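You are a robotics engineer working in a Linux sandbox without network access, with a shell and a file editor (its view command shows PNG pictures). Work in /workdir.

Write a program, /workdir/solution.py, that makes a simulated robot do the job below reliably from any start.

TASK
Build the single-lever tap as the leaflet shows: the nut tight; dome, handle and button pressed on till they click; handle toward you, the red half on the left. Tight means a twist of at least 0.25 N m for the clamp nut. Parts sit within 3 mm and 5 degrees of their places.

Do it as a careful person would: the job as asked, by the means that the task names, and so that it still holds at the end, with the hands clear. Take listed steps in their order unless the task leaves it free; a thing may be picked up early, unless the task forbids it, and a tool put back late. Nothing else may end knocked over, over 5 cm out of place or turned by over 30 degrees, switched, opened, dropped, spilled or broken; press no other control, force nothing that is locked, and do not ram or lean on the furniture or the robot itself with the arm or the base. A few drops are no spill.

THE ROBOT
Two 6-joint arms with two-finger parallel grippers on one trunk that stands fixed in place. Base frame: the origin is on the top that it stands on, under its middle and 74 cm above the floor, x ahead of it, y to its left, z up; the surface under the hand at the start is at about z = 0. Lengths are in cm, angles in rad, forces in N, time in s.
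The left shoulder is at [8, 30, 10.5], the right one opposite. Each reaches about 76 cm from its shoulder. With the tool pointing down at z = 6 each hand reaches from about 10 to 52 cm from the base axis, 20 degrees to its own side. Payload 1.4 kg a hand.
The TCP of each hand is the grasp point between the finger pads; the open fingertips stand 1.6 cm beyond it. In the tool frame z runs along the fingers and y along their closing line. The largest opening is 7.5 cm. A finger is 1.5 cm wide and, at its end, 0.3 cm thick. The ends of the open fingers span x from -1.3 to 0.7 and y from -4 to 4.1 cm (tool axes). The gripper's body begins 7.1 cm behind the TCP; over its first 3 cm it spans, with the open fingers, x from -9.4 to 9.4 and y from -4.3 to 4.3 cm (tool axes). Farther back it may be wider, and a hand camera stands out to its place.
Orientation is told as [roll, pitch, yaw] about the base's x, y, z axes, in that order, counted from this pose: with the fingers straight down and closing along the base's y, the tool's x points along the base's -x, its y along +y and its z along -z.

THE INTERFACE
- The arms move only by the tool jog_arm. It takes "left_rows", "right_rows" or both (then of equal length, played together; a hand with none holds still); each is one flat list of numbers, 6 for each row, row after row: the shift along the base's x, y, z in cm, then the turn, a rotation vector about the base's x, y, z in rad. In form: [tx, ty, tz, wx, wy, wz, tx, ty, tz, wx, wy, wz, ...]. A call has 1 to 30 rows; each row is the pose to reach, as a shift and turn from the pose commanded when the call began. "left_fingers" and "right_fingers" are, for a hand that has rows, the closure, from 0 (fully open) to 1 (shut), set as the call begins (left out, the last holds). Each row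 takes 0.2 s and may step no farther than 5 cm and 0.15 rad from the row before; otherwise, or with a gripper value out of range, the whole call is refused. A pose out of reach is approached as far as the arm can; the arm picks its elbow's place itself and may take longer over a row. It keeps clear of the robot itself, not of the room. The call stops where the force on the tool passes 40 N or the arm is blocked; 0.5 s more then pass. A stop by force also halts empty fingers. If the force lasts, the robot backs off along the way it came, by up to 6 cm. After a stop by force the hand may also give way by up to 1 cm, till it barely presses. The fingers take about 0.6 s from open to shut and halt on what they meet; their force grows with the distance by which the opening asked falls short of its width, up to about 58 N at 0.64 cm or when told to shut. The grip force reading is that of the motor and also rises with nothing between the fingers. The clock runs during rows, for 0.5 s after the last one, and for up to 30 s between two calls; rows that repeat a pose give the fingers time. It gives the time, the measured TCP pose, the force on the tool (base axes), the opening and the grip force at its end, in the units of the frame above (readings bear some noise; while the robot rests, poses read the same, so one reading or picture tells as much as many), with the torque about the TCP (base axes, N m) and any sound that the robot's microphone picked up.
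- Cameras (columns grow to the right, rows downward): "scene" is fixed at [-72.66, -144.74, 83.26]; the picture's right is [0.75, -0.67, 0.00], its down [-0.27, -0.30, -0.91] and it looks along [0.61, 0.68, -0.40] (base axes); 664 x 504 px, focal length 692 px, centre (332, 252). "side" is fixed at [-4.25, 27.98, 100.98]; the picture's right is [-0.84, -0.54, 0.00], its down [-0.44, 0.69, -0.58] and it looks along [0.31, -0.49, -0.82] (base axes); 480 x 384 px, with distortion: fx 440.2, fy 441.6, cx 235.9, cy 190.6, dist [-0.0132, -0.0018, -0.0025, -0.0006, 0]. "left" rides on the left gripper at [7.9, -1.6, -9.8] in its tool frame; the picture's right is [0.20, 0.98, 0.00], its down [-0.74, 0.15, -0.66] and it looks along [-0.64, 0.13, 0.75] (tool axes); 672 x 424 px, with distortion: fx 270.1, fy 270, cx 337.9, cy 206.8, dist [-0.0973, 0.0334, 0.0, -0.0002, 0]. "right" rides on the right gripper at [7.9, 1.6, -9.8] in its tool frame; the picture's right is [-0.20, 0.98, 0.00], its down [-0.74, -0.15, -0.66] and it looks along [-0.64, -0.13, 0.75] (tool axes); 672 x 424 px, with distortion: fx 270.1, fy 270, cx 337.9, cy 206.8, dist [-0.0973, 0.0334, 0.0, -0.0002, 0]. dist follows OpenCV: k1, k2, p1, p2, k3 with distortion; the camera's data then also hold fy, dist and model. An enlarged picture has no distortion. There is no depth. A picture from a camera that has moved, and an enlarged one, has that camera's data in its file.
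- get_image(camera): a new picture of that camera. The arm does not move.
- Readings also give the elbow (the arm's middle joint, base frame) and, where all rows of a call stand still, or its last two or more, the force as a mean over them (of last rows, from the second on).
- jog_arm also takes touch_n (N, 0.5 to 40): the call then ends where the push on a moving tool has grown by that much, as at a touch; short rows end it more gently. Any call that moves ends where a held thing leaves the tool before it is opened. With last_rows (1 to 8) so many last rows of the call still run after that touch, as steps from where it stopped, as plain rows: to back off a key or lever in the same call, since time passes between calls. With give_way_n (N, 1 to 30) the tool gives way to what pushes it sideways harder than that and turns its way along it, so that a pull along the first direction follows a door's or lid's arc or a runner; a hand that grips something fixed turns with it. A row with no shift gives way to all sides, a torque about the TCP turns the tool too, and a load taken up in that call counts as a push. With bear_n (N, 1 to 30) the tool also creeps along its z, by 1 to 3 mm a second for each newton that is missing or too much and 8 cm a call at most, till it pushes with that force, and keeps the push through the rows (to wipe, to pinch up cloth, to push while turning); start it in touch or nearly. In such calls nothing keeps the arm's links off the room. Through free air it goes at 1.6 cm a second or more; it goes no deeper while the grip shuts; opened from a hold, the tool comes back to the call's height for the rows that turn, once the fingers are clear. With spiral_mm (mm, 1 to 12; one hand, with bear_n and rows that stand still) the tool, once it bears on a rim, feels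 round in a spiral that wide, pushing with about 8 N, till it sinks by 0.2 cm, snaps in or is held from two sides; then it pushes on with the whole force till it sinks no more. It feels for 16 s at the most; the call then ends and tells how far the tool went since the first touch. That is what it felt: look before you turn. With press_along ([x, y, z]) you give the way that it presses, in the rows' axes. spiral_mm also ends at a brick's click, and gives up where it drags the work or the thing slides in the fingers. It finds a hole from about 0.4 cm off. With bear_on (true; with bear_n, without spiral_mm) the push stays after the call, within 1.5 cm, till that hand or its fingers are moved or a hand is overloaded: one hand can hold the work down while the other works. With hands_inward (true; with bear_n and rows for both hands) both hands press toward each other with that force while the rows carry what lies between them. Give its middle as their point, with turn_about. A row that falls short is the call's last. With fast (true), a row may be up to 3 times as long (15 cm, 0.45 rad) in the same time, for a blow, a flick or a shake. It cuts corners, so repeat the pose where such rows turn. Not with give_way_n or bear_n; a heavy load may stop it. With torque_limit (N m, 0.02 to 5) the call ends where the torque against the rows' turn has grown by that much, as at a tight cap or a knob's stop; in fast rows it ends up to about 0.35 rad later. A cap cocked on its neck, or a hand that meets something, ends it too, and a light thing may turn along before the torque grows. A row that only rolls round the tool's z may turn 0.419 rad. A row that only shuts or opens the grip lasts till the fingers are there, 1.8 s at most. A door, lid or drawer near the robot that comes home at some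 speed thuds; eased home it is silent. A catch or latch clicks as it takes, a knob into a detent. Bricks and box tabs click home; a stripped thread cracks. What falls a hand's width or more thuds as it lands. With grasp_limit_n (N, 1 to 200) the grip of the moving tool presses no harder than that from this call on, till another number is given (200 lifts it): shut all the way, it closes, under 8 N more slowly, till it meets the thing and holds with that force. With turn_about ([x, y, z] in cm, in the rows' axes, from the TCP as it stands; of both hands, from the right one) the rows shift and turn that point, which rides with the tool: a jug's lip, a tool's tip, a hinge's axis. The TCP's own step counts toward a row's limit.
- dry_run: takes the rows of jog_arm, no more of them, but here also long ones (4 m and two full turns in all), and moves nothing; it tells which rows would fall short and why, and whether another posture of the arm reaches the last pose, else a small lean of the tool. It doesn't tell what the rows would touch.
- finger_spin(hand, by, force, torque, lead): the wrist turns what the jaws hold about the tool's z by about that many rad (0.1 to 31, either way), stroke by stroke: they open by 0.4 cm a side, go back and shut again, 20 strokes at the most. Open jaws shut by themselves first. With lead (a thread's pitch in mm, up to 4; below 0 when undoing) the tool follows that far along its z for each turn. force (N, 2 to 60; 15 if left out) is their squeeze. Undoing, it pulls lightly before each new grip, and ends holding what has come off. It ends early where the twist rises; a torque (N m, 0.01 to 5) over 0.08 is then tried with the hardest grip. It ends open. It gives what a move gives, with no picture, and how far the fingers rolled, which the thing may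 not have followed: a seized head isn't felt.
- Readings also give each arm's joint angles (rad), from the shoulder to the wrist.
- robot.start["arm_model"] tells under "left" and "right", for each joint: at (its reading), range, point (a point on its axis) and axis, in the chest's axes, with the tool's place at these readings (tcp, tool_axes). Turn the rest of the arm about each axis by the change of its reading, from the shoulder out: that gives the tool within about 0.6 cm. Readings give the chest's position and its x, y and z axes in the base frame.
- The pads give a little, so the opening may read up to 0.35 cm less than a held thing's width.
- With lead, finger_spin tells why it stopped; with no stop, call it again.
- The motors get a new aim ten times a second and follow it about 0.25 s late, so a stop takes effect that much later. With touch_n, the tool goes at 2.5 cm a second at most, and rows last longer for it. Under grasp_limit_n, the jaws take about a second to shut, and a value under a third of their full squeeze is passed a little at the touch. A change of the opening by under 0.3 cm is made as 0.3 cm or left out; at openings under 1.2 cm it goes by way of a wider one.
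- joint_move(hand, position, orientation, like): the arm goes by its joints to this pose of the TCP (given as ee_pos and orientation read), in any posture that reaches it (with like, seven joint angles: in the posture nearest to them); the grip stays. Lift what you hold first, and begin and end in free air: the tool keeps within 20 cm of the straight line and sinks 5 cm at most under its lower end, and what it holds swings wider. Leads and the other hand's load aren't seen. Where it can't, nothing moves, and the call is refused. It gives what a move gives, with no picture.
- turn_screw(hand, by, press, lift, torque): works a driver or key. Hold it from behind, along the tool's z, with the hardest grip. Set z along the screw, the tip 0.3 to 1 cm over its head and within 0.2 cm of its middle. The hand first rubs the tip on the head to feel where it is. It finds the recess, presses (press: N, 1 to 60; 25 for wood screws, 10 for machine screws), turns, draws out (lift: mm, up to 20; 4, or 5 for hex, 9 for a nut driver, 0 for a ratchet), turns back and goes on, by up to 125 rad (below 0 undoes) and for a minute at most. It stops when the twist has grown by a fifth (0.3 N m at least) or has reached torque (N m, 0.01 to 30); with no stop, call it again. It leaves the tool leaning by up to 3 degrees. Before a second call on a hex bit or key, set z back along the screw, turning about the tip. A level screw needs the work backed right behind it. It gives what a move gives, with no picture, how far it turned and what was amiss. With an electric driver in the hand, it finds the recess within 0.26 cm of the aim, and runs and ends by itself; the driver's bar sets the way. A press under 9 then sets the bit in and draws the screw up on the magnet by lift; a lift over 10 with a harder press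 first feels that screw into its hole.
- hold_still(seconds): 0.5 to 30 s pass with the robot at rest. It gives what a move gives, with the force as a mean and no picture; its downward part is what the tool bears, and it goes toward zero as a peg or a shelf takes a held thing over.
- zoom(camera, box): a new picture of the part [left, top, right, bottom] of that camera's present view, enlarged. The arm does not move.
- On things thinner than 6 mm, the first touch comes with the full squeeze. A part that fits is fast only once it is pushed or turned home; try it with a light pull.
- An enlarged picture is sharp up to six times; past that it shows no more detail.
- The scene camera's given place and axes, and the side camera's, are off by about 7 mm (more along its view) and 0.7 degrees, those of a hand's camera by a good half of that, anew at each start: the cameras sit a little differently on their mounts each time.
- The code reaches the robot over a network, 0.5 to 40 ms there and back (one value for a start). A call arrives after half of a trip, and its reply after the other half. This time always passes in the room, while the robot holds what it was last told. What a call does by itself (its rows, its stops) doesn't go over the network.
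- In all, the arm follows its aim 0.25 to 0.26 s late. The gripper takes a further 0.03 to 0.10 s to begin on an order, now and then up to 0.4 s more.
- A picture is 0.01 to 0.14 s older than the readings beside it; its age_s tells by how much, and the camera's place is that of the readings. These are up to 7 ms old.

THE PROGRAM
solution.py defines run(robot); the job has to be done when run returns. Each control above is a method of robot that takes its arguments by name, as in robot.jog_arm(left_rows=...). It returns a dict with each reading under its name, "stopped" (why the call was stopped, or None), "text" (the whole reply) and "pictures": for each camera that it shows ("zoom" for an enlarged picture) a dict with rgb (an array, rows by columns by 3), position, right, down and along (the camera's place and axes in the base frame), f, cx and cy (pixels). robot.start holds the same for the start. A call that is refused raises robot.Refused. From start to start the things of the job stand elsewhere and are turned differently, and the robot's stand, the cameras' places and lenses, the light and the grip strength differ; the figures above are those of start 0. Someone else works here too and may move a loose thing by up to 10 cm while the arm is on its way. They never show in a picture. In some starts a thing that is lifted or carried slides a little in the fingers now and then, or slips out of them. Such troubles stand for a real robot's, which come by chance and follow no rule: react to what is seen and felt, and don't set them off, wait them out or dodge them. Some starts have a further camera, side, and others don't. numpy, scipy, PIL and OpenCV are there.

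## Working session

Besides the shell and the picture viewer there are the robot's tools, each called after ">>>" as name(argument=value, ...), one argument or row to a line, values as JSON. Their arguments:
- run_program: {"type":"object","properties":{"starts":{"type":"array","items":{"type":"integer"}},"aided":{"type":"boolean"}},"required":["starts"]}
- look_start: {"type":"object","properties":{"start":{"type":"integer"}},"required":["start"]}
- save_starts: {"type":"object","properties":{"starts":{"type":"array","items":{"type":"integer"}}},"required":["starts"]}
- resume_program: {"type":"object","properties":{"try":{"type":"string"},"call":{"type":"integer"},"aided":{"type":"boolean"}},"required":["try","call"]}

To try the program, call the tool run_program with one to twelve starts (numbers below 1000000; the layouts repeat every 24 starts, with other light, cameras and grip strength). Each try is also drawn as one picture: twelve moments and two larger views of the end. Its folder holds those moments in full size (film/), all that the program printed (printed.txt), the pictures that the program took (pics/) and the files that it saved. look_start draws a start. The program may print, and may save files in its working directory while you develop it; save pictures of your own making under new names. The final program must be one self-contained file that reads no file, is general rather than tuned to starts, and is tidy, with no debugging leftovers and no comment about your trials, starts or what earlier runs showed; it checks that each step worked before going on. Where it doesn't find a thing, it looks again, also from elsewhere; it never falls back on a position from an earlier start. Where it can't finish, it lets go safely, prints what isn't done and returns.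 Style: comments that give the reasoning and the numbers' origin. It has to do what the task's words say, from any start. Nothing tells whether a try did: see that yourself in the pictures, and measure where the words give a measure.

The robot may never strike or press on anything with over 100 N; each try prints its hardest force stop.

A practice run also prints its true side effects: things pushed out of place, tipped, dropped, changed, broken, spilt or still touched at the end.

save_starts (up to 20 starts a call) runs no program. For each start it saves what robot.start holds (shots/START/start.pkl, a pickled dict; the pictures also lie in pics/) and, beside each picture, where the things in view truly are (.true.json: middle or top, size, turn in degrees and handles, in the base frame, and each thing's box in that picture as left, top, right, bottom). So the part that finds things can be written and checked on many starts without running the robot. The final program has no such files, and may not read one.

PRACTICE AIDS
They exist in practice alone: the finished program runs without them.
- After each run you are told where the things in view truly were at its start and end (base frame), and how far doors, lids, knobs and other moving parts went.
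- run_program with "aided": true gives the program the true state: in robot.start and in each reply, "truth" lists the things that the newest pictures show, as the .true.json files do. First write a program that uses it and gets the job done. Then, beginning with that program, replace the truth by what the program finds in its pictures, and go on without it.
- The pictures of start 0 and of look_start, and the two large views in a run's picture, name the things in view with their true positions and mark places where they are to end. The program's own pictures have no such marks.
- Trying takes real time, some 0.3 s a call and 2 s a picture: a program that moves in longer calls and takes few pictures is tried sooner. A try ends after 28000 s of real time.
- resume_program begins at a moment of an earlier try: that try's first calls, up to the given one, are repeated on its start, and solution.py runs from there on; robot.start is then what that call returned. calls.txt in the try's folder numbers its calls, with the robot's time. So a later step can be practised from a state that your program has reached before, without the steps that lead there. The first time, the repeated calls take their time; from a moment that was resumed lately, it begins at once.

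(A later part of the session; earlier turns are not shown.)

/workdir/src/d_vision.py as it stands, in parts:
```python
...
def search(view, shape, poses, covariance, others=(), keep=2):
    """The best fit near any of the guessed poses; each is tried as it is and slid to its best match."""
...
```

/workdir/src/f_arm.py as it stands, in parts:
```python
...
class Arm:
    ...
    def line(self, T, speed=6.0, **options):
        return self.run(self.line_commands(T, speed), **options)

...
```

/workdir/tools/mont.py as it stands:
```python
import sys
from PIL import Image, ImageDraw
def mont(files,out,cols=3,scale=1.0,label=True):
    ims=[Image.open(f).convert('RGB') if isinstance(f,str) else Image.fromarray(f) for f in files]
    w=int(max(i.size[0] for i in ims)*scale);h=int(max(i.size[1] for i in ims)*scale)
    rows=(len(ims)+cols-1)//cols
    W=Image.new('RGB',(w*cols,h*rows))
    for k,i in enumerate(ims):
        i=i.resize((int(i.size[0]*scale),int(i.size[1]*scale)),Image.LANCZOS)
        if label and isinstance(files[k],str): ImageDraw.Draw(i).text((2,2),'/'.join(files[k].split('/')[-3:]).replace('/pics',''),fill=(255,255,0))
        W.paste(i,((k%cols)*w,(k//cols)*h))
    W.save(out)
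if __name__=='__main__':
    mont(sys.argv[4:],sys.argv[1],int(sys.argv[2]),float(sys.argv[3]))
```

>>> run_program(
  starts=[12,13,14,15,16,17,18,19,20,21,22,23],
)

```text
start 12: the program ran to its end; ended at 52 s after 55 calls; force stops 0; side effects: none; picture: runs/017_start12/film.png
truly, at the start (base frame, cm): base ring middle [38.6, 9.8, 0.6], turned 22.0 degrees; glide ring middle [56.9, 45.9, 1.8], turned -54.0 degrees; tap spout middle [33.5, 27.9, 2.2], turned 151.0 degrees; glide ring middle [49.6, 40.5, 1.8], turned -54.0 degrees; tap cartridge middle [46.7, 11.5, 3.0], turned -134.0 degrees; clamp nut middle [22.8, -1.8, 1.3], turned -147.0 degrees; dome cover middle [9.9, -7.2, 1.8], turned -45.0 degrees; tap handle middle [16.4, 15.4, 1.7], turned -69.0 degrees; red and blue button middle [11.6, 3.0, 0.5], turned 157.0 degrees; ribbed board middle [53.2, 43.2, 0.8], turned -144.0 degrees; peg board middle [62.6, 35.7, 2.9], turned -135.0 degrees; single-lever tap leaflet middle [64.1, 5.6, 13.3], turned -135.0 degrees
truly, at the end (base frame, cm): base ring middle [38.6, 9.8, 0.6], turned 22.0 degrees; glide ring middle [56.9, 45.9, 1.8], turned -54.0 degrees; tap spout middle [33.5, 27.9, 2.2], turned 151.0 degrees; glide ring middle [49.6, 40.5, 1.8], turned -54.0 degrees; tap cartridge middle [46.7, 11.5, 3.0], turned -134.0 degrees; clamp nut middle [22.8, -1.8, 1.3], turned -147.0 degrees; dome cover middle [9.9, -7.2, 1.8], turned -45.0 degrees; tap handle middle [16.4, 15.4, 1.7], turned -69.0 degrees; red and blue button middle [11.6, 3.0, 0.5], turned 157.0 degrees; ribbed board middle [53.2, 43.2, 0.8], turned -144.0 degrees; peg board middle [62.6, 35.7, 2.9], turned -135.0 degrees

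start 13: the program ran to its end; ended at 17 s after 29 calls; force stops 0; side effects: none; picture: runs/017_start13/film.png
truly, at the start (base frame, cm): base ring middle [25.7, 3.9, 0.6], turned -47.0 degrees; glide ring middle [30.3, 33.1, 1.8], turned 17.0 degrees; tap spout middle [48.9, 32.2, 3.2], turned -137.0 degrees; glide ring middle [33.0, 24.5, 1.8], turned 17.0 degrees; tap cartridge middle [22.8, -5.7, 3.0], turned -179.0 degrees; clamp nut middle [32.5, -22.0, 1.3], turned -135.0 degrees; dome cover middle [23.9, -13.0, 1.8], turned 47.0 degrees; tap handle middle [43.1, -20.5, 1.7], turned -4.0 degrees; red and blue button middle [34.5, -33.3, 0.5], turned -24.0 degrees; peg board middle [44.4, 28.0, 2.9], turned -87.0 degrees; ribbed board middle [31.6, 28.8, 0.8], turned -73.0 degrees; single-lever tap leaflet middle [61.1, -15.9, 13.3], turned -98.0 degrees
truly, at the end (base frame, cm): base ring middle [25.7, 3.9, 0.6], turned -47.0 degrees; glide ring middle [30.3, 33.1, 1.8], turned 17.0 degrees; tap spout middle [48.9, 32.2, 3.2], turned -137.0 degrees; glide ring middle [33.0, 24.5, 1.8], turned 17.0 degrees; tap cartridge middle [22.8, -5.7, 3.0], turned -179.0 degrees; clamp nut middle [32.5, -22.0, 1.3], turned -135.0 degrees; dome cover middle [23.9, -13.0, 1.8], turned 47.0 degrees; tap handle middle [43.1, -20.5, 1.7], turned -4.0 degrees; red and blue button middle [34.5, -33.3, 0.5], turned -24.0 degrees; ribbed board middle [31.6, 28.8, 0.8], turned -73.0 degrees; peg board middle [44.4, 28.0, 2.9], turned -87.0 degrees; single-lever tap leaflet middle [61.1, -15.9, 13.3], turned -98.0 degrees

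start 14: the program ran to its end; ended at 35 s after 55 calls; force stops 0; side effects: none; picture: runs/017_start14/film.png
truly, at the start (base frame, cm): base ring middle [20.5, -16.8, 0.6], turned 155.0 degrees; glide ring middle [14.6, 18.8, 1.8], turned -31.0 degrees; tap spout middle [40.6, 25.7, 2.6], turned -132.0 degrees; glide ring middle [10.0, 11.0, 1.8], turned -31.0 degrees; tap cartridge middle [24.1, -37.1, 3.0], turned 39.0 degrees; clamp nut middle [45.6, -14.6, 1.3], turned 21.0 degrees; dome cover middle [37.9, -28.2, 1.8], turned 165.0 degrees; tap handle middle [54.0, -38.6, 1.7], turned 100.0 degrees; red and blue button middle [43.6, -45.4, 0.5], turned 15.0 degrees; peg board middle [39.5, 22.3, 2.9], turned -60.0 degrees; single-lever tap leaflet middle [61.4, -8.5, 13.3], turned -91.0 degrees; ribbed board middle [12.3, 14.9, 0.8], turned -121.0 degrees
truly, at the end (base frame, cm): base ring middle [20.5, -16.8, 0.6], turned 155.0 degrees; glide ring middle [14.6, 18.8, 1.8], turned -31.0 degrees; tap spout middle [40.6, 25.7, 2.6], turned -132.0 degrees; glide ring middle [10.0, 11.0, 1.8], turned -31.0 degrees; tap cartridge middle [24.1, -37.1, 3.0], turned 39.0 degrees; clamp nut middle [45.6, -14.6, 1.3], turned 21.0 degrees; dome cover middle [37.9, -28.2, 1.8], turned 165.0 degrees; tap handle middle [54.0, -38.6, 1.7], turned 100.0 degrees; red and blue button middle [43.6, -45.4, 0.5], turned 15.0 degrees; ribbed board middle [12.3, 14.9, 0.8], turned -121.0 degrees; peg board middle [39.5, 22.3, 2.9], turned -60.0 degrees

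start 15: the program ran to its end; ended at 35 s after 50 calls; force stops 0; side effects: none; picture: runs/017_start15/film.png
truly, at the start (base frame, cm): base ring middle [29.9, -1.9, 0.6], turned 94.0 degrees; glide ring middle [15.5, 13.4, 1.8], turned 12.0 degrees; tap spout middle [46.7, 30.6, 2.5], turned 93.0 degrees; glide ring middle [17.3, 4.6, 1.8], turned 12.0 degrees; tap cartridge middle [26.0, -22.3, 3.0], turned -49.0 degrees; clamp nut middle [51.4, -16.3, 1.3], turned 8.0 degrees; dome cover middle [34.6, -27.2, 1.8], turned -119.0 degrees; tap handle middle [16.1, -38.5, 1.7], turned -23.0 degrees; red and blue button middle [19.0, -55.3, 0.5], turned -176.0 degrees; peg board middle [41.3, 19.8, 2.9], turned -98.0 degrees; single-lever tap leaflet middle [66.2, -18.7, 13.3], turned -91.0 degrees; ribbed board middle [16.4, 9.0, 0.8], turned -78.0 degrees
truly, at the end (base frame, cm): base ring middle [29.9, -1.9, 0.6], turned 94.0 degrees; glide ring middle [15.5, 13.4, 1.8], turned 12.0 degrees; tap spout middle [46.7, 30.6, 2.5], turned 93.0 degrees; glide ring middle [17.3, 4.6, 1.8], turned 12.0 degrees; tap cartridge middle [26.0, -22.3, 3.0], turned -49.0 degrees; clamp nut middle [51.4, -16.3, 1.3], turned 8.0 degrees; dome cover middle [34.6, -27.2, 1.8], turned -119.0 degrees; tap handle middle [16.1, -38.5, 1.7], turned -23.0 degrees; red and blue button middle [19.0, -55.3, 0.5], turned -176.0 degrees; peg board middle [41.3, 19.8, 2.9], turned -98.0 degrees; ribbed board middle [16.4, 9.0, 0.8], turned -78.0 degrees

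start 16: the program ran to its end; ended at 25 s after 37 calls; force stops 0; side effects: none; picture: runs/017_start16/film.png
truly, at the start (base frame, cm): base ring middle [25.8, -9.5, 0.6], turned 8.0 degrees; glide ring middle [14.7, 18.2, 1.8], turned 33.0 degrees; tap spout middle [42.4, 39.0, 2.8], turned -88.0 degrees; glide ring middle [19.5, 10.6, 1.8], turned 33.0 degrees; tap cartridge middle [55.3, -33.8, 3.0], turned 113.0 degrees; clamp nut middle [28.2, -18.2, 1.3], turned 127.0 degrees; dome cover middle [24.5, -33.0, 1.8], turned -174.0 degrees; tap handle middle [42.0, -24.3, 1.7], turned 95.0 degrees; red and blue button middle [24.0, -40.0, 0.5], turned 69.0 degrees; peg board middle [40.6, 30.4, 2.9], turned -88.0 degrees; ribbed board middle [17.1, 14.4, 0.8], turned -57.0 degrees; single-lever tap leaflet middle [59.1, 4.5, 13.3], turned -97.0 degrees
truly, at the end (base frame, cm): base ring middle [25.8, -9.5, 0.6], turned 8.0 degrees; glide ring middle [14.7, 18.2, 1.8], turned 33.0 degrees; tap spout middle [42.4, 39.0, 2.8], turned -88.0 degrees; glide ring middle [19.5, 10.6, 1.8], turned 33.0 degrees; tap cartridge middle [55.3, -33.8, 3.0], turned 113.0 degrees; clamp nut middle [28.2, -18.2, 1.3], turned 127.0 degrees; dome cover middle [24.5, -33.0, 1.8], turned -174.0 degrees; tap handle middle [42.0, -24.3, 1.7], turned 95.0 degrees; red and blue button middle [24.0, -40.0, 0.5], turned 69.0 degrees; ribbed board middle [17.1, 14.4, 0.8], turned -57.0 degrees; peg board middle [40.6, 30.4, 2.9], turned -88.0 degrees; single-lever tap leaflet middle [59.1, 4.5, 13.3], turned -97.0 degrees

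start 17: the program ran to its end; ended at 49 s after 49 calls; force stops 0; side effects: none; picture: runs/017_start17/film.png
truly, at the start (base frame, cm): base ring middle [51.2, 24.4, 0.6], turned -110.0 degrees; glide ring middle [49.2, 45.7, 1.8], turned -43.0 degrees; tap spout middle [29.3, 28.2, 2.6], turned -70.0 degrees; glide ring middle [43.1, 39.1, 1.8], turned -43.0 degrees; tap cartridge middle [28.4, 8.8, 3.0], turned -135.0 degrees; clamp nut middle [-4.9, 16.0, 1.3], turned 157.0 degrees; dome cover middle [8.4, -10.8, 1.8], turned 177.0 degrees; tap handle middle [38.8, 11.1, 1.7], turned -156.0 degrees; red and blue button middle [13.2, -4.9, 0.5], turned -178.0 degrees; ribbed board middle [46.2, 42.4, 0.8], turned -133.0 degrees; peg board middle [62.6, 35.7, 2.9], turned -135.0 degrees; single-lever tap leaflet middle [50.9, -3.1, 13.3], turned -130.0 degrees
truly, at the end (base frame, cm): base ring middle [51.2, 24.4, 0.6], turned -110.0 degrees; glide ring middle [49.2, 45.7, 1.8], turned -43.0 degrees; tap spout middle [29.3, 28.2, 2.6], turned -70.0 degrees; glide ring middle [43.1, 39.1, 1.8], turned -43.0 degrees; tap cartridge middle [28.4, 8.8, 3.0], turned -135.0 degrees; clamp nut middle [-4.9, 16.0, 1.3], turned 157.0 degrees; dome cover middle [8.4, -10.8, 1.8], turned 177.0 degrees; tap handle middle [38.8, 11.1, 1.7], turned -156.0 degrees; red and blue button middle [13.2, -4.9, 0.5], turned -178.0 degrees; single-lever tap leaflet middle [50.9, -3.1, 13.3], turned -130.0 degrees

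start 18: the program ran to its end; ended at 36 s after 55 calls; force stops 0; side effects: none; picture: runs/017_start18/film.png
truly, at the start (base frame, cm): base ring middle [43.5, -16.3, 0.6], turned -155.0 degrees; glide ring middle [71.4, 8.9, 1.8], turned -81.0 degrees; tap spout middle [42.8, 5.3, 2.6], turned -66.0 degrees; glide ring middle [62.6, 7.5, 1.8], turned -81.0 degrees; tap cartridge middle [29.5, -5.0, 3.0], turned -20.0 degrees; clamp nut middle [33.9, -17.8, 1.3], turned 102.0 degrees; dome cover middle [23.7, 5.5, 1.8], turned -140.0 degrees; tap handle middle [22.9, -18.3, 1.7], turned 158.0 degrees; red and blue button middle [18.2, 16.0, 0.5], turned -83.0 degrees; single-lever tap leaflet middle [46.1, -36.1, 13.3], turned 180.0 degrees; ribbed board middle [67.0, 8.2, 0.8], turned -171.0 degrees; peg board middle [74.5, -14.0, 2.9], turned -180.0 degrees
truly, at the end (base frame, cm): base ring middle [43.5, -16.3, 0.6], turned -155.0 degrees; glide ring middle [71.4, 8.9, 1.8], turned -81.0 degrees; tap spout middle [42.8, 5.3, 2.6], turned -66.0 degrees; glide ring middle [62.6, 7.5, 1.8], turned -81.0 degrees; tap cartridge middle [29.5, -5.0, 3.0], turned -20.0 degrees; clamp nut middle [33.9, -17.8, 1.3], turned 102.0 degrees; dome cover middle [23.7, 5.5, 1.8], turned -140.0 degrees; tap handle middle [22.9, -18.3, 1.7], turned 158.0 degrees; red and blue button middle [18.2, 16.0, 0.5], turned -83.0 degrees; single-lever tap leaflet middle [46.1, -36.1, 13.3], turned 180.0 degrees

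start 19: the program ran to its end; ended at 23 s after 32 calls; force stops 0; side effects: none; picture: runs/017_start19/film.png
truly, at the start (base frame, cm): base ring middle [26.4, 27.2, 0.6], turned 165.0 degrees; glide ring middle [28.7, 49.3, 1.8], turned -35.0 degrees; tap spout middle [17.9, 12.3, 2.6], turned -52.0 degrees; glide ring middle [23.5, 41.9, 1.8], turned -35.0 degrees; tap cartridge middle [20.5, -2.5, 3.0], turned 179.0 degrees; clamp nut middle [44.8, -5.6, 1.3], turned -108.0 degrees; dome cover middle [56.0, -16.6, 1.8], turned -126.0 degrees; tap handle middle [44.9, 16.4, 1.7], turned 177.0 degrees; red and blue button middle [29.9, -5.5, 0.5], turned 91.0 degrees; peg board middle [44.0, 44.5, 2.9], turned -90.0 degrees; ribbed board middle [26.1, 45.6, 0.8], turned -125.0 degrees; single-lever tap leaflet middle [64.0, 14.2, 13.3], turned -91.0 degrees
truly, at the end (base frame, cm): base ring middle [26.4, 27.2, 0.6], turned 165.0 degrees; glide ring middle [28.7, 49.3, 1.8], turned -35.0 degrees; tap spout middle [17.9, 12.3, 2.6], turned -52.0 degrees; glide ring middle [23.5, 41.9, 1.8], turned -35.0 degrees; tap cartridge middle [20.5, -2.5, 3.0], turned 179.0 degrees; clamp nut middle [44.8, -5.6, 1.3], turned -108.0 degrees; dome cover middle [56.0, -16.6, 1.8], turned -126.0 degrees; tap handle middle [44.9, 16.4, 1.7], turned 177.0 degrees; red and blue button middle [29.9, -5.5, 0.5], turned 91.0 degrees; ribbed board middle [26.1, 45.6, 0.8], turned -125.0 degrees; peg board middle [44.0, 44.5, 2.9], turned -90.0 degrees; single-lever tap leaflet middle [64.0, 14.2, 13.3], turned -91.0 degrees

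start 20: the program ran to its end; ended at 52 s after 52 calls; force stops 0; side effects: none; picture: runs/017_start20/film.png
truly, at the start (base frame, cm): base ring middle [24.3, 27.9, 0.6], turned 141.0 degrees; glide ring middle [45.3, 50.4, 1.8], turned -41.0 degrees; tap spout middle [60.3, 34.5, 5.8], turned 163.0 degrees; glide ring middle [39.5, 43.5, 1.8], turned -41.0 degrees; tap cartridge middle [19.5, -0.1, 3.0], turned 35.0 degrees; clamp nut middle [19.7, 20.1, 1.3], turned 139.0 degrees; dome cover middle [4.4, 10.3, 1.8], turned 47.0 degrees; tap handle middle [30.7, 2.0, 1.7], turned 0.0 degrees; red and blue button middle [25.2, 8.7, 0.5], turned 155.0 degrees; ribbed board middle [42.4, 46.9, 0.8], turned -131.0 degrees; peg board middle [60.0, 33.4, 2.9], turned -107.0 degrees; single-lever tap leaflet middle [55.3, -0.2, 13.3], turned -135.0 degrees
truly, at the end (base frame, cm): base ring middle [24.3, 27.9, 0.6], turned 141.0 degrees; glide ring middle [45.3, 50.4, 1.8], turned -41.0 degrees; tap spout middle [60.3, 34.5, 5.8], turned 163.0 degrees; glide ring middle [39.5, 43.5, 1.8], turned -41.0 degrees; tap cartridge middle [19.5, -0.1, 3.0], turned 35.0 degrees; clamp nut middle [19.7, 20.1, 1.3], turned 139.0 degrees; dome cover middle [4.4, 10.3, 1.8], turned 47.0 degrees; tap handle middle [30.7, 2.0, 1.7], turned 0.0 degrees; red and blue button middle [25.2, 8.7, 0.5], turned 155.0 degrees; ribbed board middle [42.4, 46.9, 0.8], turned -131.0 degrees; peg board middle [60.0, 33.4, 2.9], turned -107.0 degrees

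start 21: the program ran to its end; ended at 45 s after 68 calls; force stops 0; side effects: none; picture: runs/017_start21/film.png
truly, at the start (base frame, cm): base ring middle [25.0, 11.7, 0.6], turned 87.0 degrees; glide ring middle [21.7, 36.4, 1.8], turned -9.0 degrees; tap spout middle [46.6, 7.9, 2.6], turned -18.0 degrees; glide ring middle [20.2, 27.5, 1.8], turned -9.0 degrees; tap cartridge middle [28.0, 19.2, 3.0], turned -83.0 degrees; clamp nut middle [54.8, -26.0, 1.3], turned 172.0 degrees; dome cover middle [41.3, -20.5, 1.8], turned 167.0 degrees; tap handle middle [52.3, 27.2, 1.7], turned -179.0 degrees; red and blue button middle [22.4, 18.6, 0.5], turned -16.0 degrees; peg board middle [44.0, 44.5, 2.9], turned -90.0 degrees; ribbed board middle [21.0, 32.0, 0.8], turned -99.0 degrees; single-lever tap leaflet middle [65.9, 14.5, 13.3], turned -90.0 degrees
truly, at the end (base frame, cm): base ring middle [25.0, 11.7, 0.6], turned 87.0 degrees; glide ring middle [21.7, 36.4, 1.8], turned -9.0 degrees; tap spout middle [46.6, 7.9, 2.6], turned -18.0 degrees; glide ring middle [20.2, 27.5, 1.8], turned -9.0 degrees; tap cartridge middle [28.0, 19.2, 3.0], turned -83.0 degrees; clamp nut middle [54.8, -26.0, 1.3], turned 172.0 degrees; dome cover middle [41.3, -20.5, 1.8], turned 167.0 degrees; tap handle middle [52.3, 27.2, 1.7], turned -179.0 degrees; red and blue button middle [22.4, 18.6, 0.5], turned -16.0 degrees; ribbed board middle [21.0, 32.0, 0.8], turned -99.0 degrees

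start 22: the program ran to its end; ended at 28 s after 32 calls; force stops 0; side effects: none; picture: runs/017_start22/film.png
truly, at the start (base frame, cm): base ring middle [45.0, 33.3, 0.6], turned 26.0 degrees; glide ring middle [39.0, 45.8, 1.8], turned -62.0 degrees; tap spout middle [65.1, 39.2, 3.2], turned -145.0 degrees; glide ring middle [31.0, 41.6, 1.8], turned -62.0 degrees; tap cartridge middle [7.2, -11.0, 3.0], turned 104.0 degrees; clamp nut middle [19.3, 23.2, 1.3], turned 143.0 degrees; dome cover middle [17.4, 10.0, 1.8], turned 166.0 degrees; tap handle middle [29.1, 10.8, 1.7], turned -138.0 degrees; red and blue button middle [12.1, -8.6, 0.5], turned -133.0 degrees; ribbed board middle [35.0, 43.7, 0.8], turned -152.0 degrees; peg board middle [62.9, 45.3, 2.9], turned -153.0 degrees; single-lever tap leaflet middle [50.5, 1.5, 13.3], turned -130.0 degrees
truly, at the end (base frame, cm): base ring middle [45.0, 33.3, 0.6], turned 26.0 degrees; glide ring middle [39.0, 45.8, 1.8], turned -62.0 degrees; tap spout middle [65.1, 39.2, 3.2], turned -145.0 degrees; glide ring middle [31.0, 41.6, 1.8], turned -62.0 degrees; tap cartridge middle [7.2, -11.0, 3.0], turned 104.0 degrees; clamp nut middle [19.3, 23.2, 1.3], turned 143.0 degrees; dome cover middle [17.4, 10.0, 1.8], turned 166.0 degrees; tap handle middle [29.1, 10.8, 1.7], turned -138.0 degrees; red and blue button middle [12.1, -8.6, 0.5], turned -133.0 degrees; ribbed board middle [35.0, 43.7, 0.8], turned -152.0 degrees; single-lever tap leaflet middle [50.5, 1.5, 13.3], turned -130.0 degrees

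start 23: the program ran to its end; ended at 38 s after 47 calls; force stops 0; side effects: none; picture: runs/017_start23/film.png
truly, at the start (base frame, cm): base ring middle [27.2, -9.1, 0.6], turned 55.0 degrees; glide ring middle [18.7, 26.1, 1.8], turned 37.0 degrees; tap spout middle [43.3, 27.3, 3.3], turned 6.0 degrees; glide ring middle [24.2, 19.0, 1.8], turned 37.0 degrees; tap cartridge middle [38.8, -27.1, 3.0], turned -70.0 degrees; clamp nut middle [46.2, -21.9, 1.3], turned 71.0 degrees; dome cover middle [29.7, -22.5, 1.8], turned 137.0 degrees; tap handle middle [51.5, -36.9, 1.7], turned -3.0 degrees; red and blue button middle [51.8, -15.3, 0.5], turned 8.0 degrees; peg board middle [46.1, 20.9, 2.9], turned -92.0 degrees; ribbed board middle [21.4, 22.6, 0.8], turned -53.0 degrees; single-lever tap leaflet middle [65.6, -4.0, 13.3], turned -87.0 degrees
truly, at the end (base frame, cm): base ring middle [27.2, -9.1, 0.6], turned 55.0 degrees; glide ring middle [18.7, 26.1, 1.8], turned 37.0 degrees; tap spout middle [43.3, 27.3, 3.3], turned 6.0 degrees; glide ring middle [24.2, 19.0, 1.8], turned 37.0 degrees; tap cartridge middle [38.8, -27.1, 3.0], turned -70.0 degrees; clamp nut middle [46.2, -21.9, 1.3], turned 71.0 degrees; dome cover middle [29.7, -22.5, 1.8], turned 137.0 degrees; tap handle middle [51.5, -36.9, 1.7], turned -3.0 degrees; red and blue button middle [51.8, -15.3, 0.5], turned 8.0 degrees; ribbed board middle [21.4, 22.6, 0.8], turned -53.0 degrees; peg board middle [46.1, 20.9, 2.9], turned -92.0 degrees
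```

```bash
cd /workdir; grep -h "RESULT\|FAILED" runs/017_start*/out.txt | cut -c1-330; python tools/exq.py 017; cat tools/exq.py tools/ov.py
```

```text
[55 52s] FAILED can't find the base ring
[55 52s] RESULT cpu 16 tap [35.19 19.53  2.36] walls [(-45, 48), (-41, 50)] glide 1.2/143 spout 0.4/-1 cartr 0.8/1 nut 1.2/-121 dome 2.2/132 handl 1.3/1 butto 1.3/-0 peg b 1.1/0 ribbe 1.1/-179 leafl 1.1/-0 glide 1.2/144
[29 15s] RESULT cpu 7 tap [35.83 -5.51  3.14] walls [(-1, 74), (2, 75)] base  1.2/137 glide 1.0/72 spout 1.3/5 cartr 1.2/1 nut 1.2/-133 dome 1.2/42 handl 1.1/2 butto 1.2/-0 peg b 1.5/2 ribbe 1.1/-178 leafl 2.1/3 glide 1.1/72
[55 34s] RESULT cpu 13 tap [ 32.52 -11.1    3.11] walls [(-7, 74), (2, 70), (8, 71)] base  3.5/-66 glide 1.4/118 spout 3.4/-2 cartr 0.5/-1 nut 1.1/71 dome 0.9/-77 handl 1.2/-2 butto 1.1/-2 peg b 2.5/1 ribbe 1.4/-176 leafl 5.7/2 glide 1.5/122
[50 35s] RESULT cpu 13 tap [ 35.3  -15.26  -0.01] walls [] base  0.5/-4 glide 1.6/75 spout 1.9/-1 cartr 1.7/-2 nut 1.8/82 dome 1.9/-150 handl 1.9/-1 butto 2.2/-1 peg b 1.3/4 ribbe 1.6/179 leafl 10.9/3 glide 1.6/79
[37 24s] RESULT cpu 10 tap [37.63 -5.39  3.18] walls [(-5, 65)] base  1.2/83 glide 1.1/60 spout 1.2/2 cartr 2.9/16 nut 0.5/-33 dome 1.9/-96 handl 2.8/2 butto 0.3/1 peg b 1.3/2 ribbe 1.2/-179 leafl 2.8/3 glide 1.7/59
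[49 49s] FAILED can't find the nut
[49 49s] RESULT cpu 13 tap [37.44 19.6   2.37] walls [(-43, 49)] base  1.1/-159 glide 1.0/135 spout 3.0/6 cartr 1.2/1 dome 1.2/-88 handl 1.3/1 butto 1.2/0 peg b 1.2/1 ribbe 1.0/-180 leafl 1.5/1 glide 1.0/132
[55 35s] RESULT cpu 14 tap [43.72 -7.37  1.57] walls [(-87, 46)] base  2.6/-118 glide 0.8/173 spout 0.5/-3 cartr 0.9/2 nut 1.4/-12 dome 1.1/-128 handl 1.2/-0 butto 0.9/-0 peg b 0.9/-1 ribbe 0.8/175 leafl 1.0/-1 glide 0.7/172
[32 23s] RESULT cpu 10 tap [37.36 14.38  3.13] walls [(-1, 72)] base  0.4/-74 glide 0.7/127 spout 0.3/-2 cartr 1.4/-5 nut 1.5/-159 dome 0.5/-142 handl 0.5/-1 butto 1.4/0 peg b 0.7/-0 ribbe 0.6/179 leafl 1.2/0 glide 0.6/126
[52 52s] FAILED can't find the dome
[52 52s] RESULT cpu 18 tap [35.2  20.13  2.38] walls [] base  1.4/-61 glide 2.0/129 spout 15.1/148 cartr 1.9/-0 nut 1.3/-52 handl 1.0/2 butto 1.1/1 peg b 1.9/1 ribbe 2.0/-178 leafl 0.9/2 glide 1.9/129
[68 45s] RESULT cpu 16 tap [38.13 14.44  3.14] walls [(0, 73)] base  1.0/1 glide 1.3/97 spout 1.1/-1 cartr 1.3/-0 nut 1.0/-81 dome 1.0/-77 handl 18.1/156 butto 1.1/0 peg b 1.3/0 ribbe 1.1/179 leafl 4.5/-17 glide 1.2/97
[32 27s] RESULT cpu 11 tap [33.94 22.37  2.34] walls [(-46, 43)] base  1.5/65 glide 1.5/153 spout 1.7/-1 cartr 0.9/-0 nut 1.2/-52 dome 1.0/-72 handl 1.3/-2 butto 1.2/-1 peg b 2.0/-1 ribbe 1.5/179 leafl 1.8/-1 glide 1.6/153
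[47 37s] RESULT cpu 15 tap [37.88 -5.59  3.16] walls [(-1, 75), (6, 72)] base  0.9/36 glide 0.4/52 spout 0.3/10 cartr 1.6/1 nut 1.3/20 dome 2.0/-46 handl 1.7/5 butto 1.2/-1 peg b 0.6/1 ribbe 1.3/179 leafl 3.5/-3 glide 1.0/53
peg board GOOD 20 [(0.51, '17:15'), (0.54, '20:23'), (0.57, '22:13')] med 0.77 BAD 3 [(0.55, '14:3'), (0.55, '14:20'), (0.55, '14:16')]
ribbed board GOOD 19 [(0.45, '18:42'), (0.54, '18:36'), (0.64, '20:4')] med 0.79 BAD 13 [(0.68, '22:4'), (0.58, '16:22'), (0.57, '21:2'), (0.46, '13:5')]
spout GOOD 20 [(0.41, '15:23'), (0.42, '23:4'), (0.5, '12:4')] med 0.75 BAD 22 [(0.87, '20:24'), (0.72, '20:25'), (0.54, '23:32'), (0.54, '21:13')]
base ring GOOD 17 [(0.38, '12:7'), (0.4, '12:18'), (0.49, '18:19')] med 0.79 BAD 10 [(0.54, '14:26'), (0.53, '12:27'), (0.52, '14:27'), (0.51, '18:25')]
nut GOOD 15 [(0.42, '23:10'), (0.45, '17:32'), (0.46, '21:14')] med 0.84 BAD 1 [(0.14, '18:13')]
dome GOOD 16 [(0.31, '21:20'), (0.57, '12:23'), (0.58, '12:20')] med 0.75 BAD 16 [(0.57, '18:27'), (0.43, '13:22'), (0.42, '18:21'), (0.41, '22:8')]
handle GOOD 15 [(0.65, '13:23'), (0.67, '13:16'), (0.68, '13:13')] med 0.76 BAD 25 [(0.54, '21:37'), (0.5, '21:43'), (0.49, '21:9'), (0.47, '15:8')]
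tap GOOD 18 [(0.54, '23:9'), (0.57, '16:6'), (0.62, '18:1')] med 0.83 BAD 0 []
cartridge GOOD 17 [(0.51, '12:15'), (0.53, '12:22'), (0.56, '18:11')] med 0.75 BAD 1 [(0.83, '16:14')]
button GOOD 13 [(0.53, '19:23'), (0.85, '23:7'), (0.94, '20:10')] med 0.97 BAD 0 []
leaflet GOOD 13 [(0.43, '18:18'), (0.45, '20:18'), (0.52, '21:40')] med 0.71 BAD 6 [(0.98, '14:1'), (0.77, '23:1'), (0.71, '21:46'), (0.57, '15:19')]
glide ring GOOD 25 [(0.64, '14:42'), (0.67, '14:36'), (0.69, '18:8')] med 0.86 BAD 0 []
import re,sys,glob,collections
R=collections.defaultdict(lambda:([],[]))
for f in glob.glob(f'/workdir/runs/{sys.argv[1]}_start*/out.txt'):
    for l in open(f):
        m=re.search(r'fit (.*) score.*EX q (\S+) range (\d+) off (\S+) yaw (\S+) o(\d+)',l)
        if m:
            k,q,r,off,yaw,o=m.groups(); bad=float(off)>4 or (k in('spout','handle','peg board','cartridge','button','leaflet') and abs(float(yaw))>15)
            R[k][bad].append((float(q),f.split('start')[1].split('/')[0]+':'+o))
for k,(g,b) in R.items():
    g.sort(); b.sort(reverse=True); print(k,'GOOD',len(g),g[:3],'med',g[len(g)//2][0] if g else 0,'BAD',len(b),b[:4])
import sys,glob; sys.path.insert(0,'/workdir/tools')
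from mont import mont
run=sys.argv[1]; fs=[]
for a in sys.argv[4:]:
    s,o=a.split(':'); fs+=glob.glob(f'/workdir/runs/{run}_start{s}/o{int(o):03d}_*.jpg')
mont(fs,'/tmp/m.png',int(sys.argv[2]),float(sys.argv[3]))
```

```bash
cd /workdir; grep -h "SCAN" runs/017_start12/out.txt runs/017_start17/out.txt runs/017_start20/out.txt | cut -c1-200; grep -h "fit base ring" runs/017_start12/out.txt | cut -c1-220;  grep -h "fit nut" runs/017_start17/out.txt | cut -c1-220; grep -h "fit dome\|fit spout" runs/017_start20/out.txt | cut -c1-220; python tools/ov.py 017 4 0.62 12:7 12:18 17:32 20:24 20:25 21:37 16:14 14:1 23:1 21:46 15:19 22:4
```

```text
[12 6s] SCAN left [ 0.01 -0.4   1.74  1.5   1.57  0.  ] trusted True missing ['base ring', 'spout', 'cartridge', 'nut', 'dome', 'handle', 'button', 'peg board'] o10
[14 6s] SCAN right [ 0.01 -0.4   1.74  1.5   1.57  0.01] trusted False missing ['base ring', 'spout', 'cartridge', 'nut', 'dome', 'handle', 'button', 'peg board'] o12
[20 12s] SCAN left [ 0.3  -0.41  1.77  1.49  1.58  0.01] trusted True missing ['base ring', 'cartridge', 'dome', 'handle', 'button'] o17
[23 16s] SCAN left [ 0.01 -0.41  1.77  1.49  1.58  0.  ] trusted True missing ['base ring', 'cartridge', 'dome', 'handle', 'button'] o19
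[26 19s] SCAN left [ 0.59 -0.41  1.77  1.48  1.57 -0.  ] trusted True missing ['base ring', 'cartridge', 'dome', 'handle', 'button'] o21
[32 22s] SCAN left [ 0.9  -0.24  1.83  1.53  1.57  0.  ] trusted True missing ['base ring', 'cartridge', 'dome'] o26
[36 27s] SCAN right [ 1.2  -0.24  1.83  1.52  1.57  0.  ] trusted False missing ['base ring', 'cartridge'] o29
[38 29s] SCAN right [ 1.2  -0.41  1.77  1.49  1.58  0.  ] trusted False missing ['base ring', 'cartridge'] o30
[40 33s] SCAN left [-0.3  -0.24  1.84  1.53  1.57 -0.  ] trusted True missing ['base ring', 'cartridge'] o31
[42 35s] SCAN left [-0.59 -0.41  1.76  1.49  1.57  0.  ] trusted True missing ['base ring', 'cartridge'] o32
[44 38s] SCAN right [ 1.5  -0.24  1.83  1.52  1.57  0.  ] trusted True missing ['base ring', 'cartridge'] o33
[46 40s] SCAN left [-0.9  -0.24  1.83  1.53  1.58 -0.  ] trusted False missing ['base ring', 'cartridge'] o34
[48 42s] SCAN left [-1.2  -0.24  1.84  1.53  1.57  0.  ] trusted False missing ['base ring', 'cartridge'] o35
[51 44s] SCAN right [ 1.5  -0.41  1.78  1.49  1.57 -0.  ] trusted True missing ['base ring', 'cartridge'] o37
[53 48s] SCAN right [ 2.39 -0.24  1.83  1.51  1.56 -0.01] trusted False missing ['base ring', 'cartridge'] o38
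[55 52s] SCAN left [-0.31 -0.41  1.77  1.48  1.57 -0.  ] trusted True missing ['base ring', 'cartridge'] o39
[14 5s] SCAN left [ 0.01 -0.4   1.74  1.5   1.57  0.  ] trusted True missing ['nut', 'dome', 'handle', 'button', 'peg board'] o12
[15 5s] SCAN right [ 0.   -0.4   1.74  1.5   1.57 -0.  ] trusted False missing ['nut', 'dome', 'handle', 'button', 'peg board'] o13
[20 11s] SCAN left [ 0.29 -0.41  1.77  1.49  1.57 -0.01] trusted True missing ['nut', 'dome', 'button'] o17
[23 14s] SCAN left [ 0.6  -0.25  1.83  1.53  1.57 -0.  ] trusted True missing ['nut', 'dome'] o19
[25 17s] SCAN left [ 0.01 -0.24  1.83  1.53  1.58  0.01] trusted True missing ['nut', 'dome'] o20
[28 21s] SCAN right [ 1.19 -0.41  1.77  1.49  1.56 -0.01] trusted False missing ['nut'] o22
[30 23s] SCAN left [-0.3  -0.24  1.84  1.53  1.57  0.01] trusted True missing ['nut'] o23
[32 26s] SCAN right [ 1.2  -0.24  1.83  1.53  1.57 -0.  ] trusted False missing ['nut'] o24
[34 28s] SCAN left [-0.3  -0.41  1.77  1.49  1.57  0.  ] trusted True missing ['nut'] o25
[36 30s] SCAN right [ 1.49 -0.24  1.83  1.53  1.57 -0.01] trusted False missing ['nut'] o26
[38 32s] SCAN left [-0.6  -0.25  1.83  1.53  1.57  0.  ] trusted True missing ['nut'] o27
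[40 35s] SCAN right [ 0.9  -0.41  1.77  1.49  1.57 -0.  ] trusted True missing ['nut'] o28
[42 37s] SCAN left [-0.9  -0.25  1.84  1.53  1.57  0.  ] trusted False missing ['nut'] o29
[44 42s] SCAN left [ 0.9  -0.24  1.84  1.53  1.57 -0.  ] trusted True missing ['nut'] o30
[46 44s] SCAN left [ 1.2  -0.24  1.84  1.53  1.57 -0.  ] trusted True missing ['nut'] o31
[49 49s] SCAN right [ 2.4  -0.25  1.84  1.53  1.57  0.  ] trusted False missing ['nut'] o33
[13 5s] SCAN left [ 0.   -0.4   1.74  1.51  1.57 -0.  ] trusted True missing ['spout', 'cartridge', 'nut', 'dome', 'peg board', 'leaflet'] o11
[14 5s] SCAN right [ 0.01 -0.4   1.74  1.5   1.57  0.  ] trusted False missing ['spout', 'cartridge', 'nut', 'dome', 'peg board', 'leaflet'] o12
[16 11s] SCAN left [ 0.   -0.41  1.76  1.49  1.57 -0.  ] trusted True missing ['spout', 'cartridge', 'nut', 'dome', 'peg board', 'leaflet'] o13
[20 15s] SCAN right [ 0.89 -0.41  1.77  1.49  1.57 -0.  ] trusted True missing ['spout', 'dome', 'peg board', 'leaflet'] o16
[22 19s] SCAN left [ 0.   -0.24  1.83  1.53  1.57 -0.  ] trusted True missing ['spout', 'dome', 'peg board', 'leaflet'] o17
[25 22s] SCAN right [ 1.19 -0.41  1.77  1.48  1.57 -0.  ] trusted False missing ['spout', 'dome', 'peg board', 'leaflet'] o19
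[27 25s] SCAN left [-0.6  -0.24  1.84  1.53  1.57 -0.  ] trusted True missing ['spout', 'dome', 'peg board', 'leaflet'] o20
[29 28s] SCAN right [ 1.2  -0.25  1.84  1.53  1.57 -0.  ] trusted False missing ['spout', 'dome', 'peg board', 'leaflet'] o21
[31 30s] SCAN left [-0.3  -0.4   1.77  1.49  1.57  0.  ] trusted True missing ['spout', 'dome', 'peg board', 'leaflet'] o22
[36 33s] SCAN right [ 1.5  -0.41  1.78  1.49  1.57  0.01] trusted True missing ['dome', 'peg board', 'leaflet'] o26
[41 36s] SCAN left [-0.59 -0.41  1.77  1.48  1.57 -0.  ] trusted True missing ['dome', 'leaflet'] o30
[43 40s] SCAN right [ 0.9  -0.25  1.84  1.52  1.57  0.  ] trusted True missing ['dome', 'leaflet'] o31
[45 42s] SCAN left [-0.9  -0.25  1.84  1.53  1.57 -0.  ] trusted True missing ['dome', 'leaflet'] o32
[48 45s] SCAN right [ 1.5  -0.24  1.83  1.53  1.57  0.  ] trusted True missing ['dome', 'leaflet'] o34
[50 48s] SCAN left [-0.31 -0.24  1.84  1.53  1.57  0.  ] trusted True missing ['dome', 'leaflet'] o35
[52 52s] SCAN right [ 0.   -0.41  1.77  1.48  1.57  0.  ] trusted False missing ['dome', 'leaflet'] o36
[10 6s]    fit base ring score 0.88 n 720 surprise 1 [-0.04  0.01  0.05 -0.11 -0.19 -1.33] col 0.50 share 0.81 EX q 0.38 range 43 off 0.2 yaw 68 o7
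[23 16s]    fit base ring score 0.86 n 712 surprise 0 [-0.03  0.01  0.02 -0.09  0.01  1.22] col 0.51 share 0.80 EX q 0.40 range 43 off 1.0 yaw 68 o18
[35 27s]    fit base ring score 0.53 n 801 surprise 2 [ 0.05 -0.54 -0.52 -0.24  0.91 -2.98] col 0.75 share 1.00 EX q 0.53 range 33 off 31.4 yaw 64 o27
[49 49s]    fit nut score 0.78 n 444 surprise 7 [ 0.21 -1.34  0.96  1.23 -0.05  1.4 ] col 0.57 share 0.85 EX q 0.45 range 50 off 1.1 yaw -64 o32
[11 5s]    fit dome score 0.38 n 365 surprise 1 [ 0.01 -0.02 -0.07 -0.04 -0.16 -3.37] col 0.68 share 0.89 EX q 0.34 range 31 off 26.1 yaw 38 o8
[35 33s]    fit spout score 0.80 n 182 surprise 0 [ 0.09  0.36 -0.04  1.3   0.85 -1.  ] col 0.78 share 1.00 EX q 0.87 range 78 off 14.9 yaw 148 o24
[36 33s]    fit spout score 0.72 n 120 surprise 0 [ 0.03 -0.61  0.16 -0.32  0.92 -1.29] col 0.76 share 0.70 EX q 0.72 range 79 off 2.3 yaw -35 o25
[40 36s]    fit dome score 0.33 n 302 surprise 2 [ 1.82  0.76  0.01  0.03 -0.02 -0.48] col 0.84 share 1.00 EX q 0.35 range 70 off 78.1 yaw 43 o28
[41 36s]    fit dome score 0.27 n 303 surprise 11 [ 4.88  1.04  0.05  0.02 -0.06  0.12] col 0.75 share 1.00 EX q 0.25 range 71 off 78.9 yaw 43 o29
```

View /tmp/m.png

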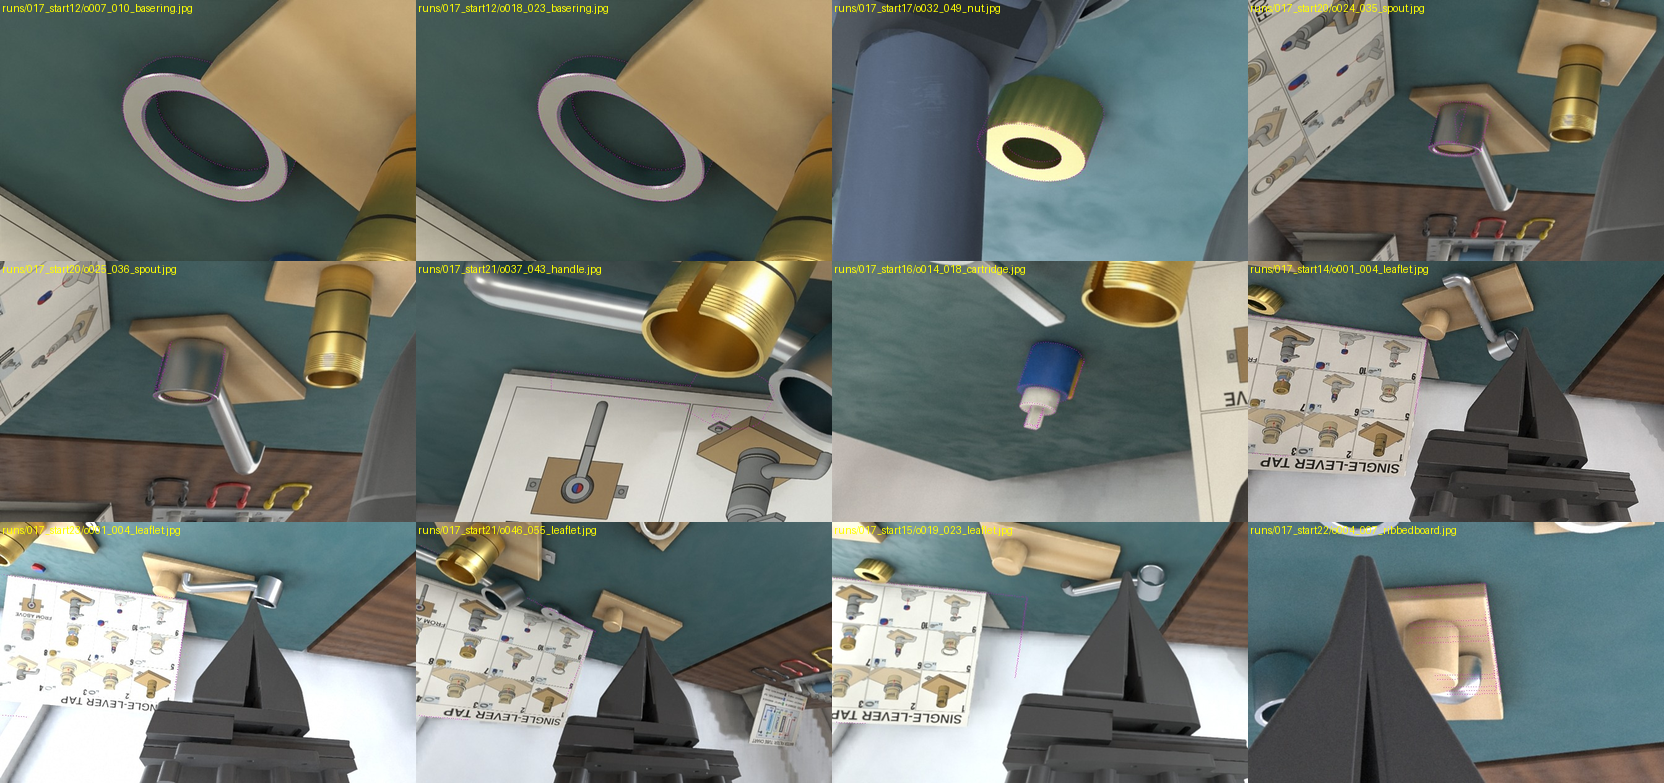

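```bash
cd /workdir; cat > tools/exs.py <<'EOF'
import re,sys,glob,collections,numpy as np,cv2
R=collections.defaultdict(list)
for run in sys.argv[1:]:
  for f in glob.glob(f'/workdir/runs/{run}_start*/out.txt'):
    for l in open(f):
        m=re.search(r'fit (.*) score (\S+) n (\d+) surprise (\d+).*col (\S+) share (\S+) EX q (\S+) range (\d+) off (\S+) yaw (\S+) o(\d+)',l)
        if m:
            k,sc,n,su,col,sh,q,r,off,yaw,o=m.groups(); bad=float(off)>4+3*(k=='leaflet') or (k in('spout','handle','peg board','cartridge','button','leaflet') and abs(float(yaw))>15)
            R[k].append((float(sc),float(col),float(sh),bad,float(r),f.split('start')[1].split('/')[0]+':'+o))
W=400; im=np.full((3*W,4*W,3),255,np.uint8)
for i,(k,L) in enumerate(R.items()):
    x0,y0=i%4*W,i//4*W; cv2.rectangle(im,(x0,y0),(x0+W,y0+W),(0,0,0)); cv2.putText(im,k,(x0+5,y0+20),0,.6,(0,0,0))
    X=lambda s:int(x0+(s-.2)/.8*W); Y=lambda c:int(y0+W-(c-.3)/.7*W)
    for s in (.4,.5,.6,.7,.8,.9): cv2.line(im,(X(s),y0),(X(s),y0+W),(220,220,220)); cv2.line(im,(x0,Y(s)),(x0+W,Y(s)),(220,220,220))
    for s,c,sh,bad,r,t in L:
        cv2.circle(im,(X(s),Y(c)),int(2+6*sh),(0,0,255) if bad else (0,160,0),1 if r>60 else -1)
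        if bad and s>.6 or not bad and (s<.6 or c<.6): cv2.putText(im,t,(X(s)+8,Y(c)),0,.35,(0,0,0))
cv2.imwrite('/tmp/m.png',im)
EOF
python tools/exs.py 017
```

```text
(no output)
```

View /tmp/m.png

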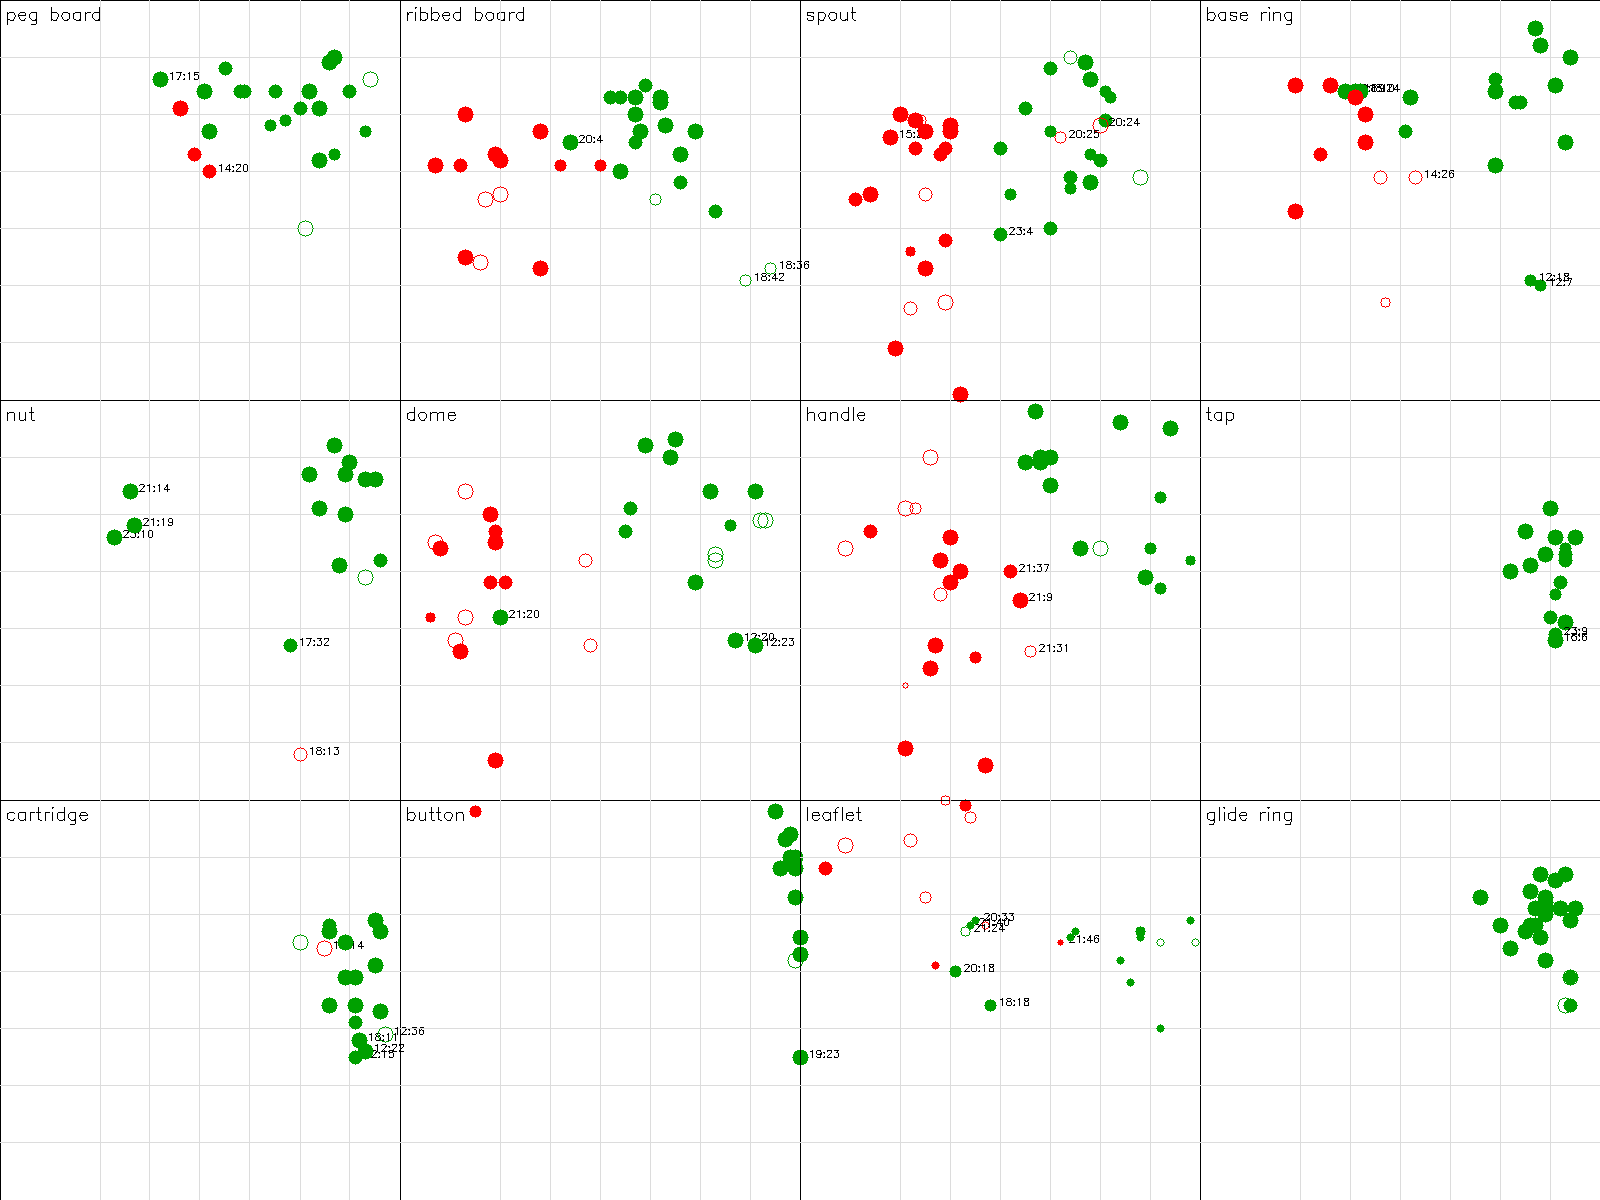

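```bash
cd /workdir; python tools/ov.py 017 3 0.8 21:14 23:10 18:19 21:20 17:15 15:23 20:18 18:18 20:33; grep -h "o14$\|o20$" runs/017_start21/out.txt; grep -h "o10$" runs/017_start23/out.txt;  grep -h "o19$" runs/017_start18/out.txt
```

```text
[17 6s]    fit nut score 0.46 n 454 surprise 0 [ 0.15 -0.02 -0.49 -0.22  0.36  2.05] col 0.84 share 1.00 EX q 0.46 range 48 off 3.7 yaw -86 o14
[24 12s]    fit dome score 0.40 n 321 surprise 1 [-0.27 -0.02  0.29  0.58 -0.82 -2.07] col 0.62 share 1.00 EX q 0.31 range 39 off 3.2 yaw -76 o20
[13 6s]    fit nut score 0.43 n 539 surprise 2 [ 0.02  0.01 -0.57  0.22  0.27 -3.65] col 0.76 share 1.00 EX q 0.42 range 43 off 3.7 yaw 6 o10
[23 12s]    fit base ring score 0.49 n 710 surprise 1 [-0.73 -0.33 -0.01 -0.38  0.54  0.14] col 0.84 share 1.00 EX q 0.49 range 45 off 2.7 yaw -115 o19
```

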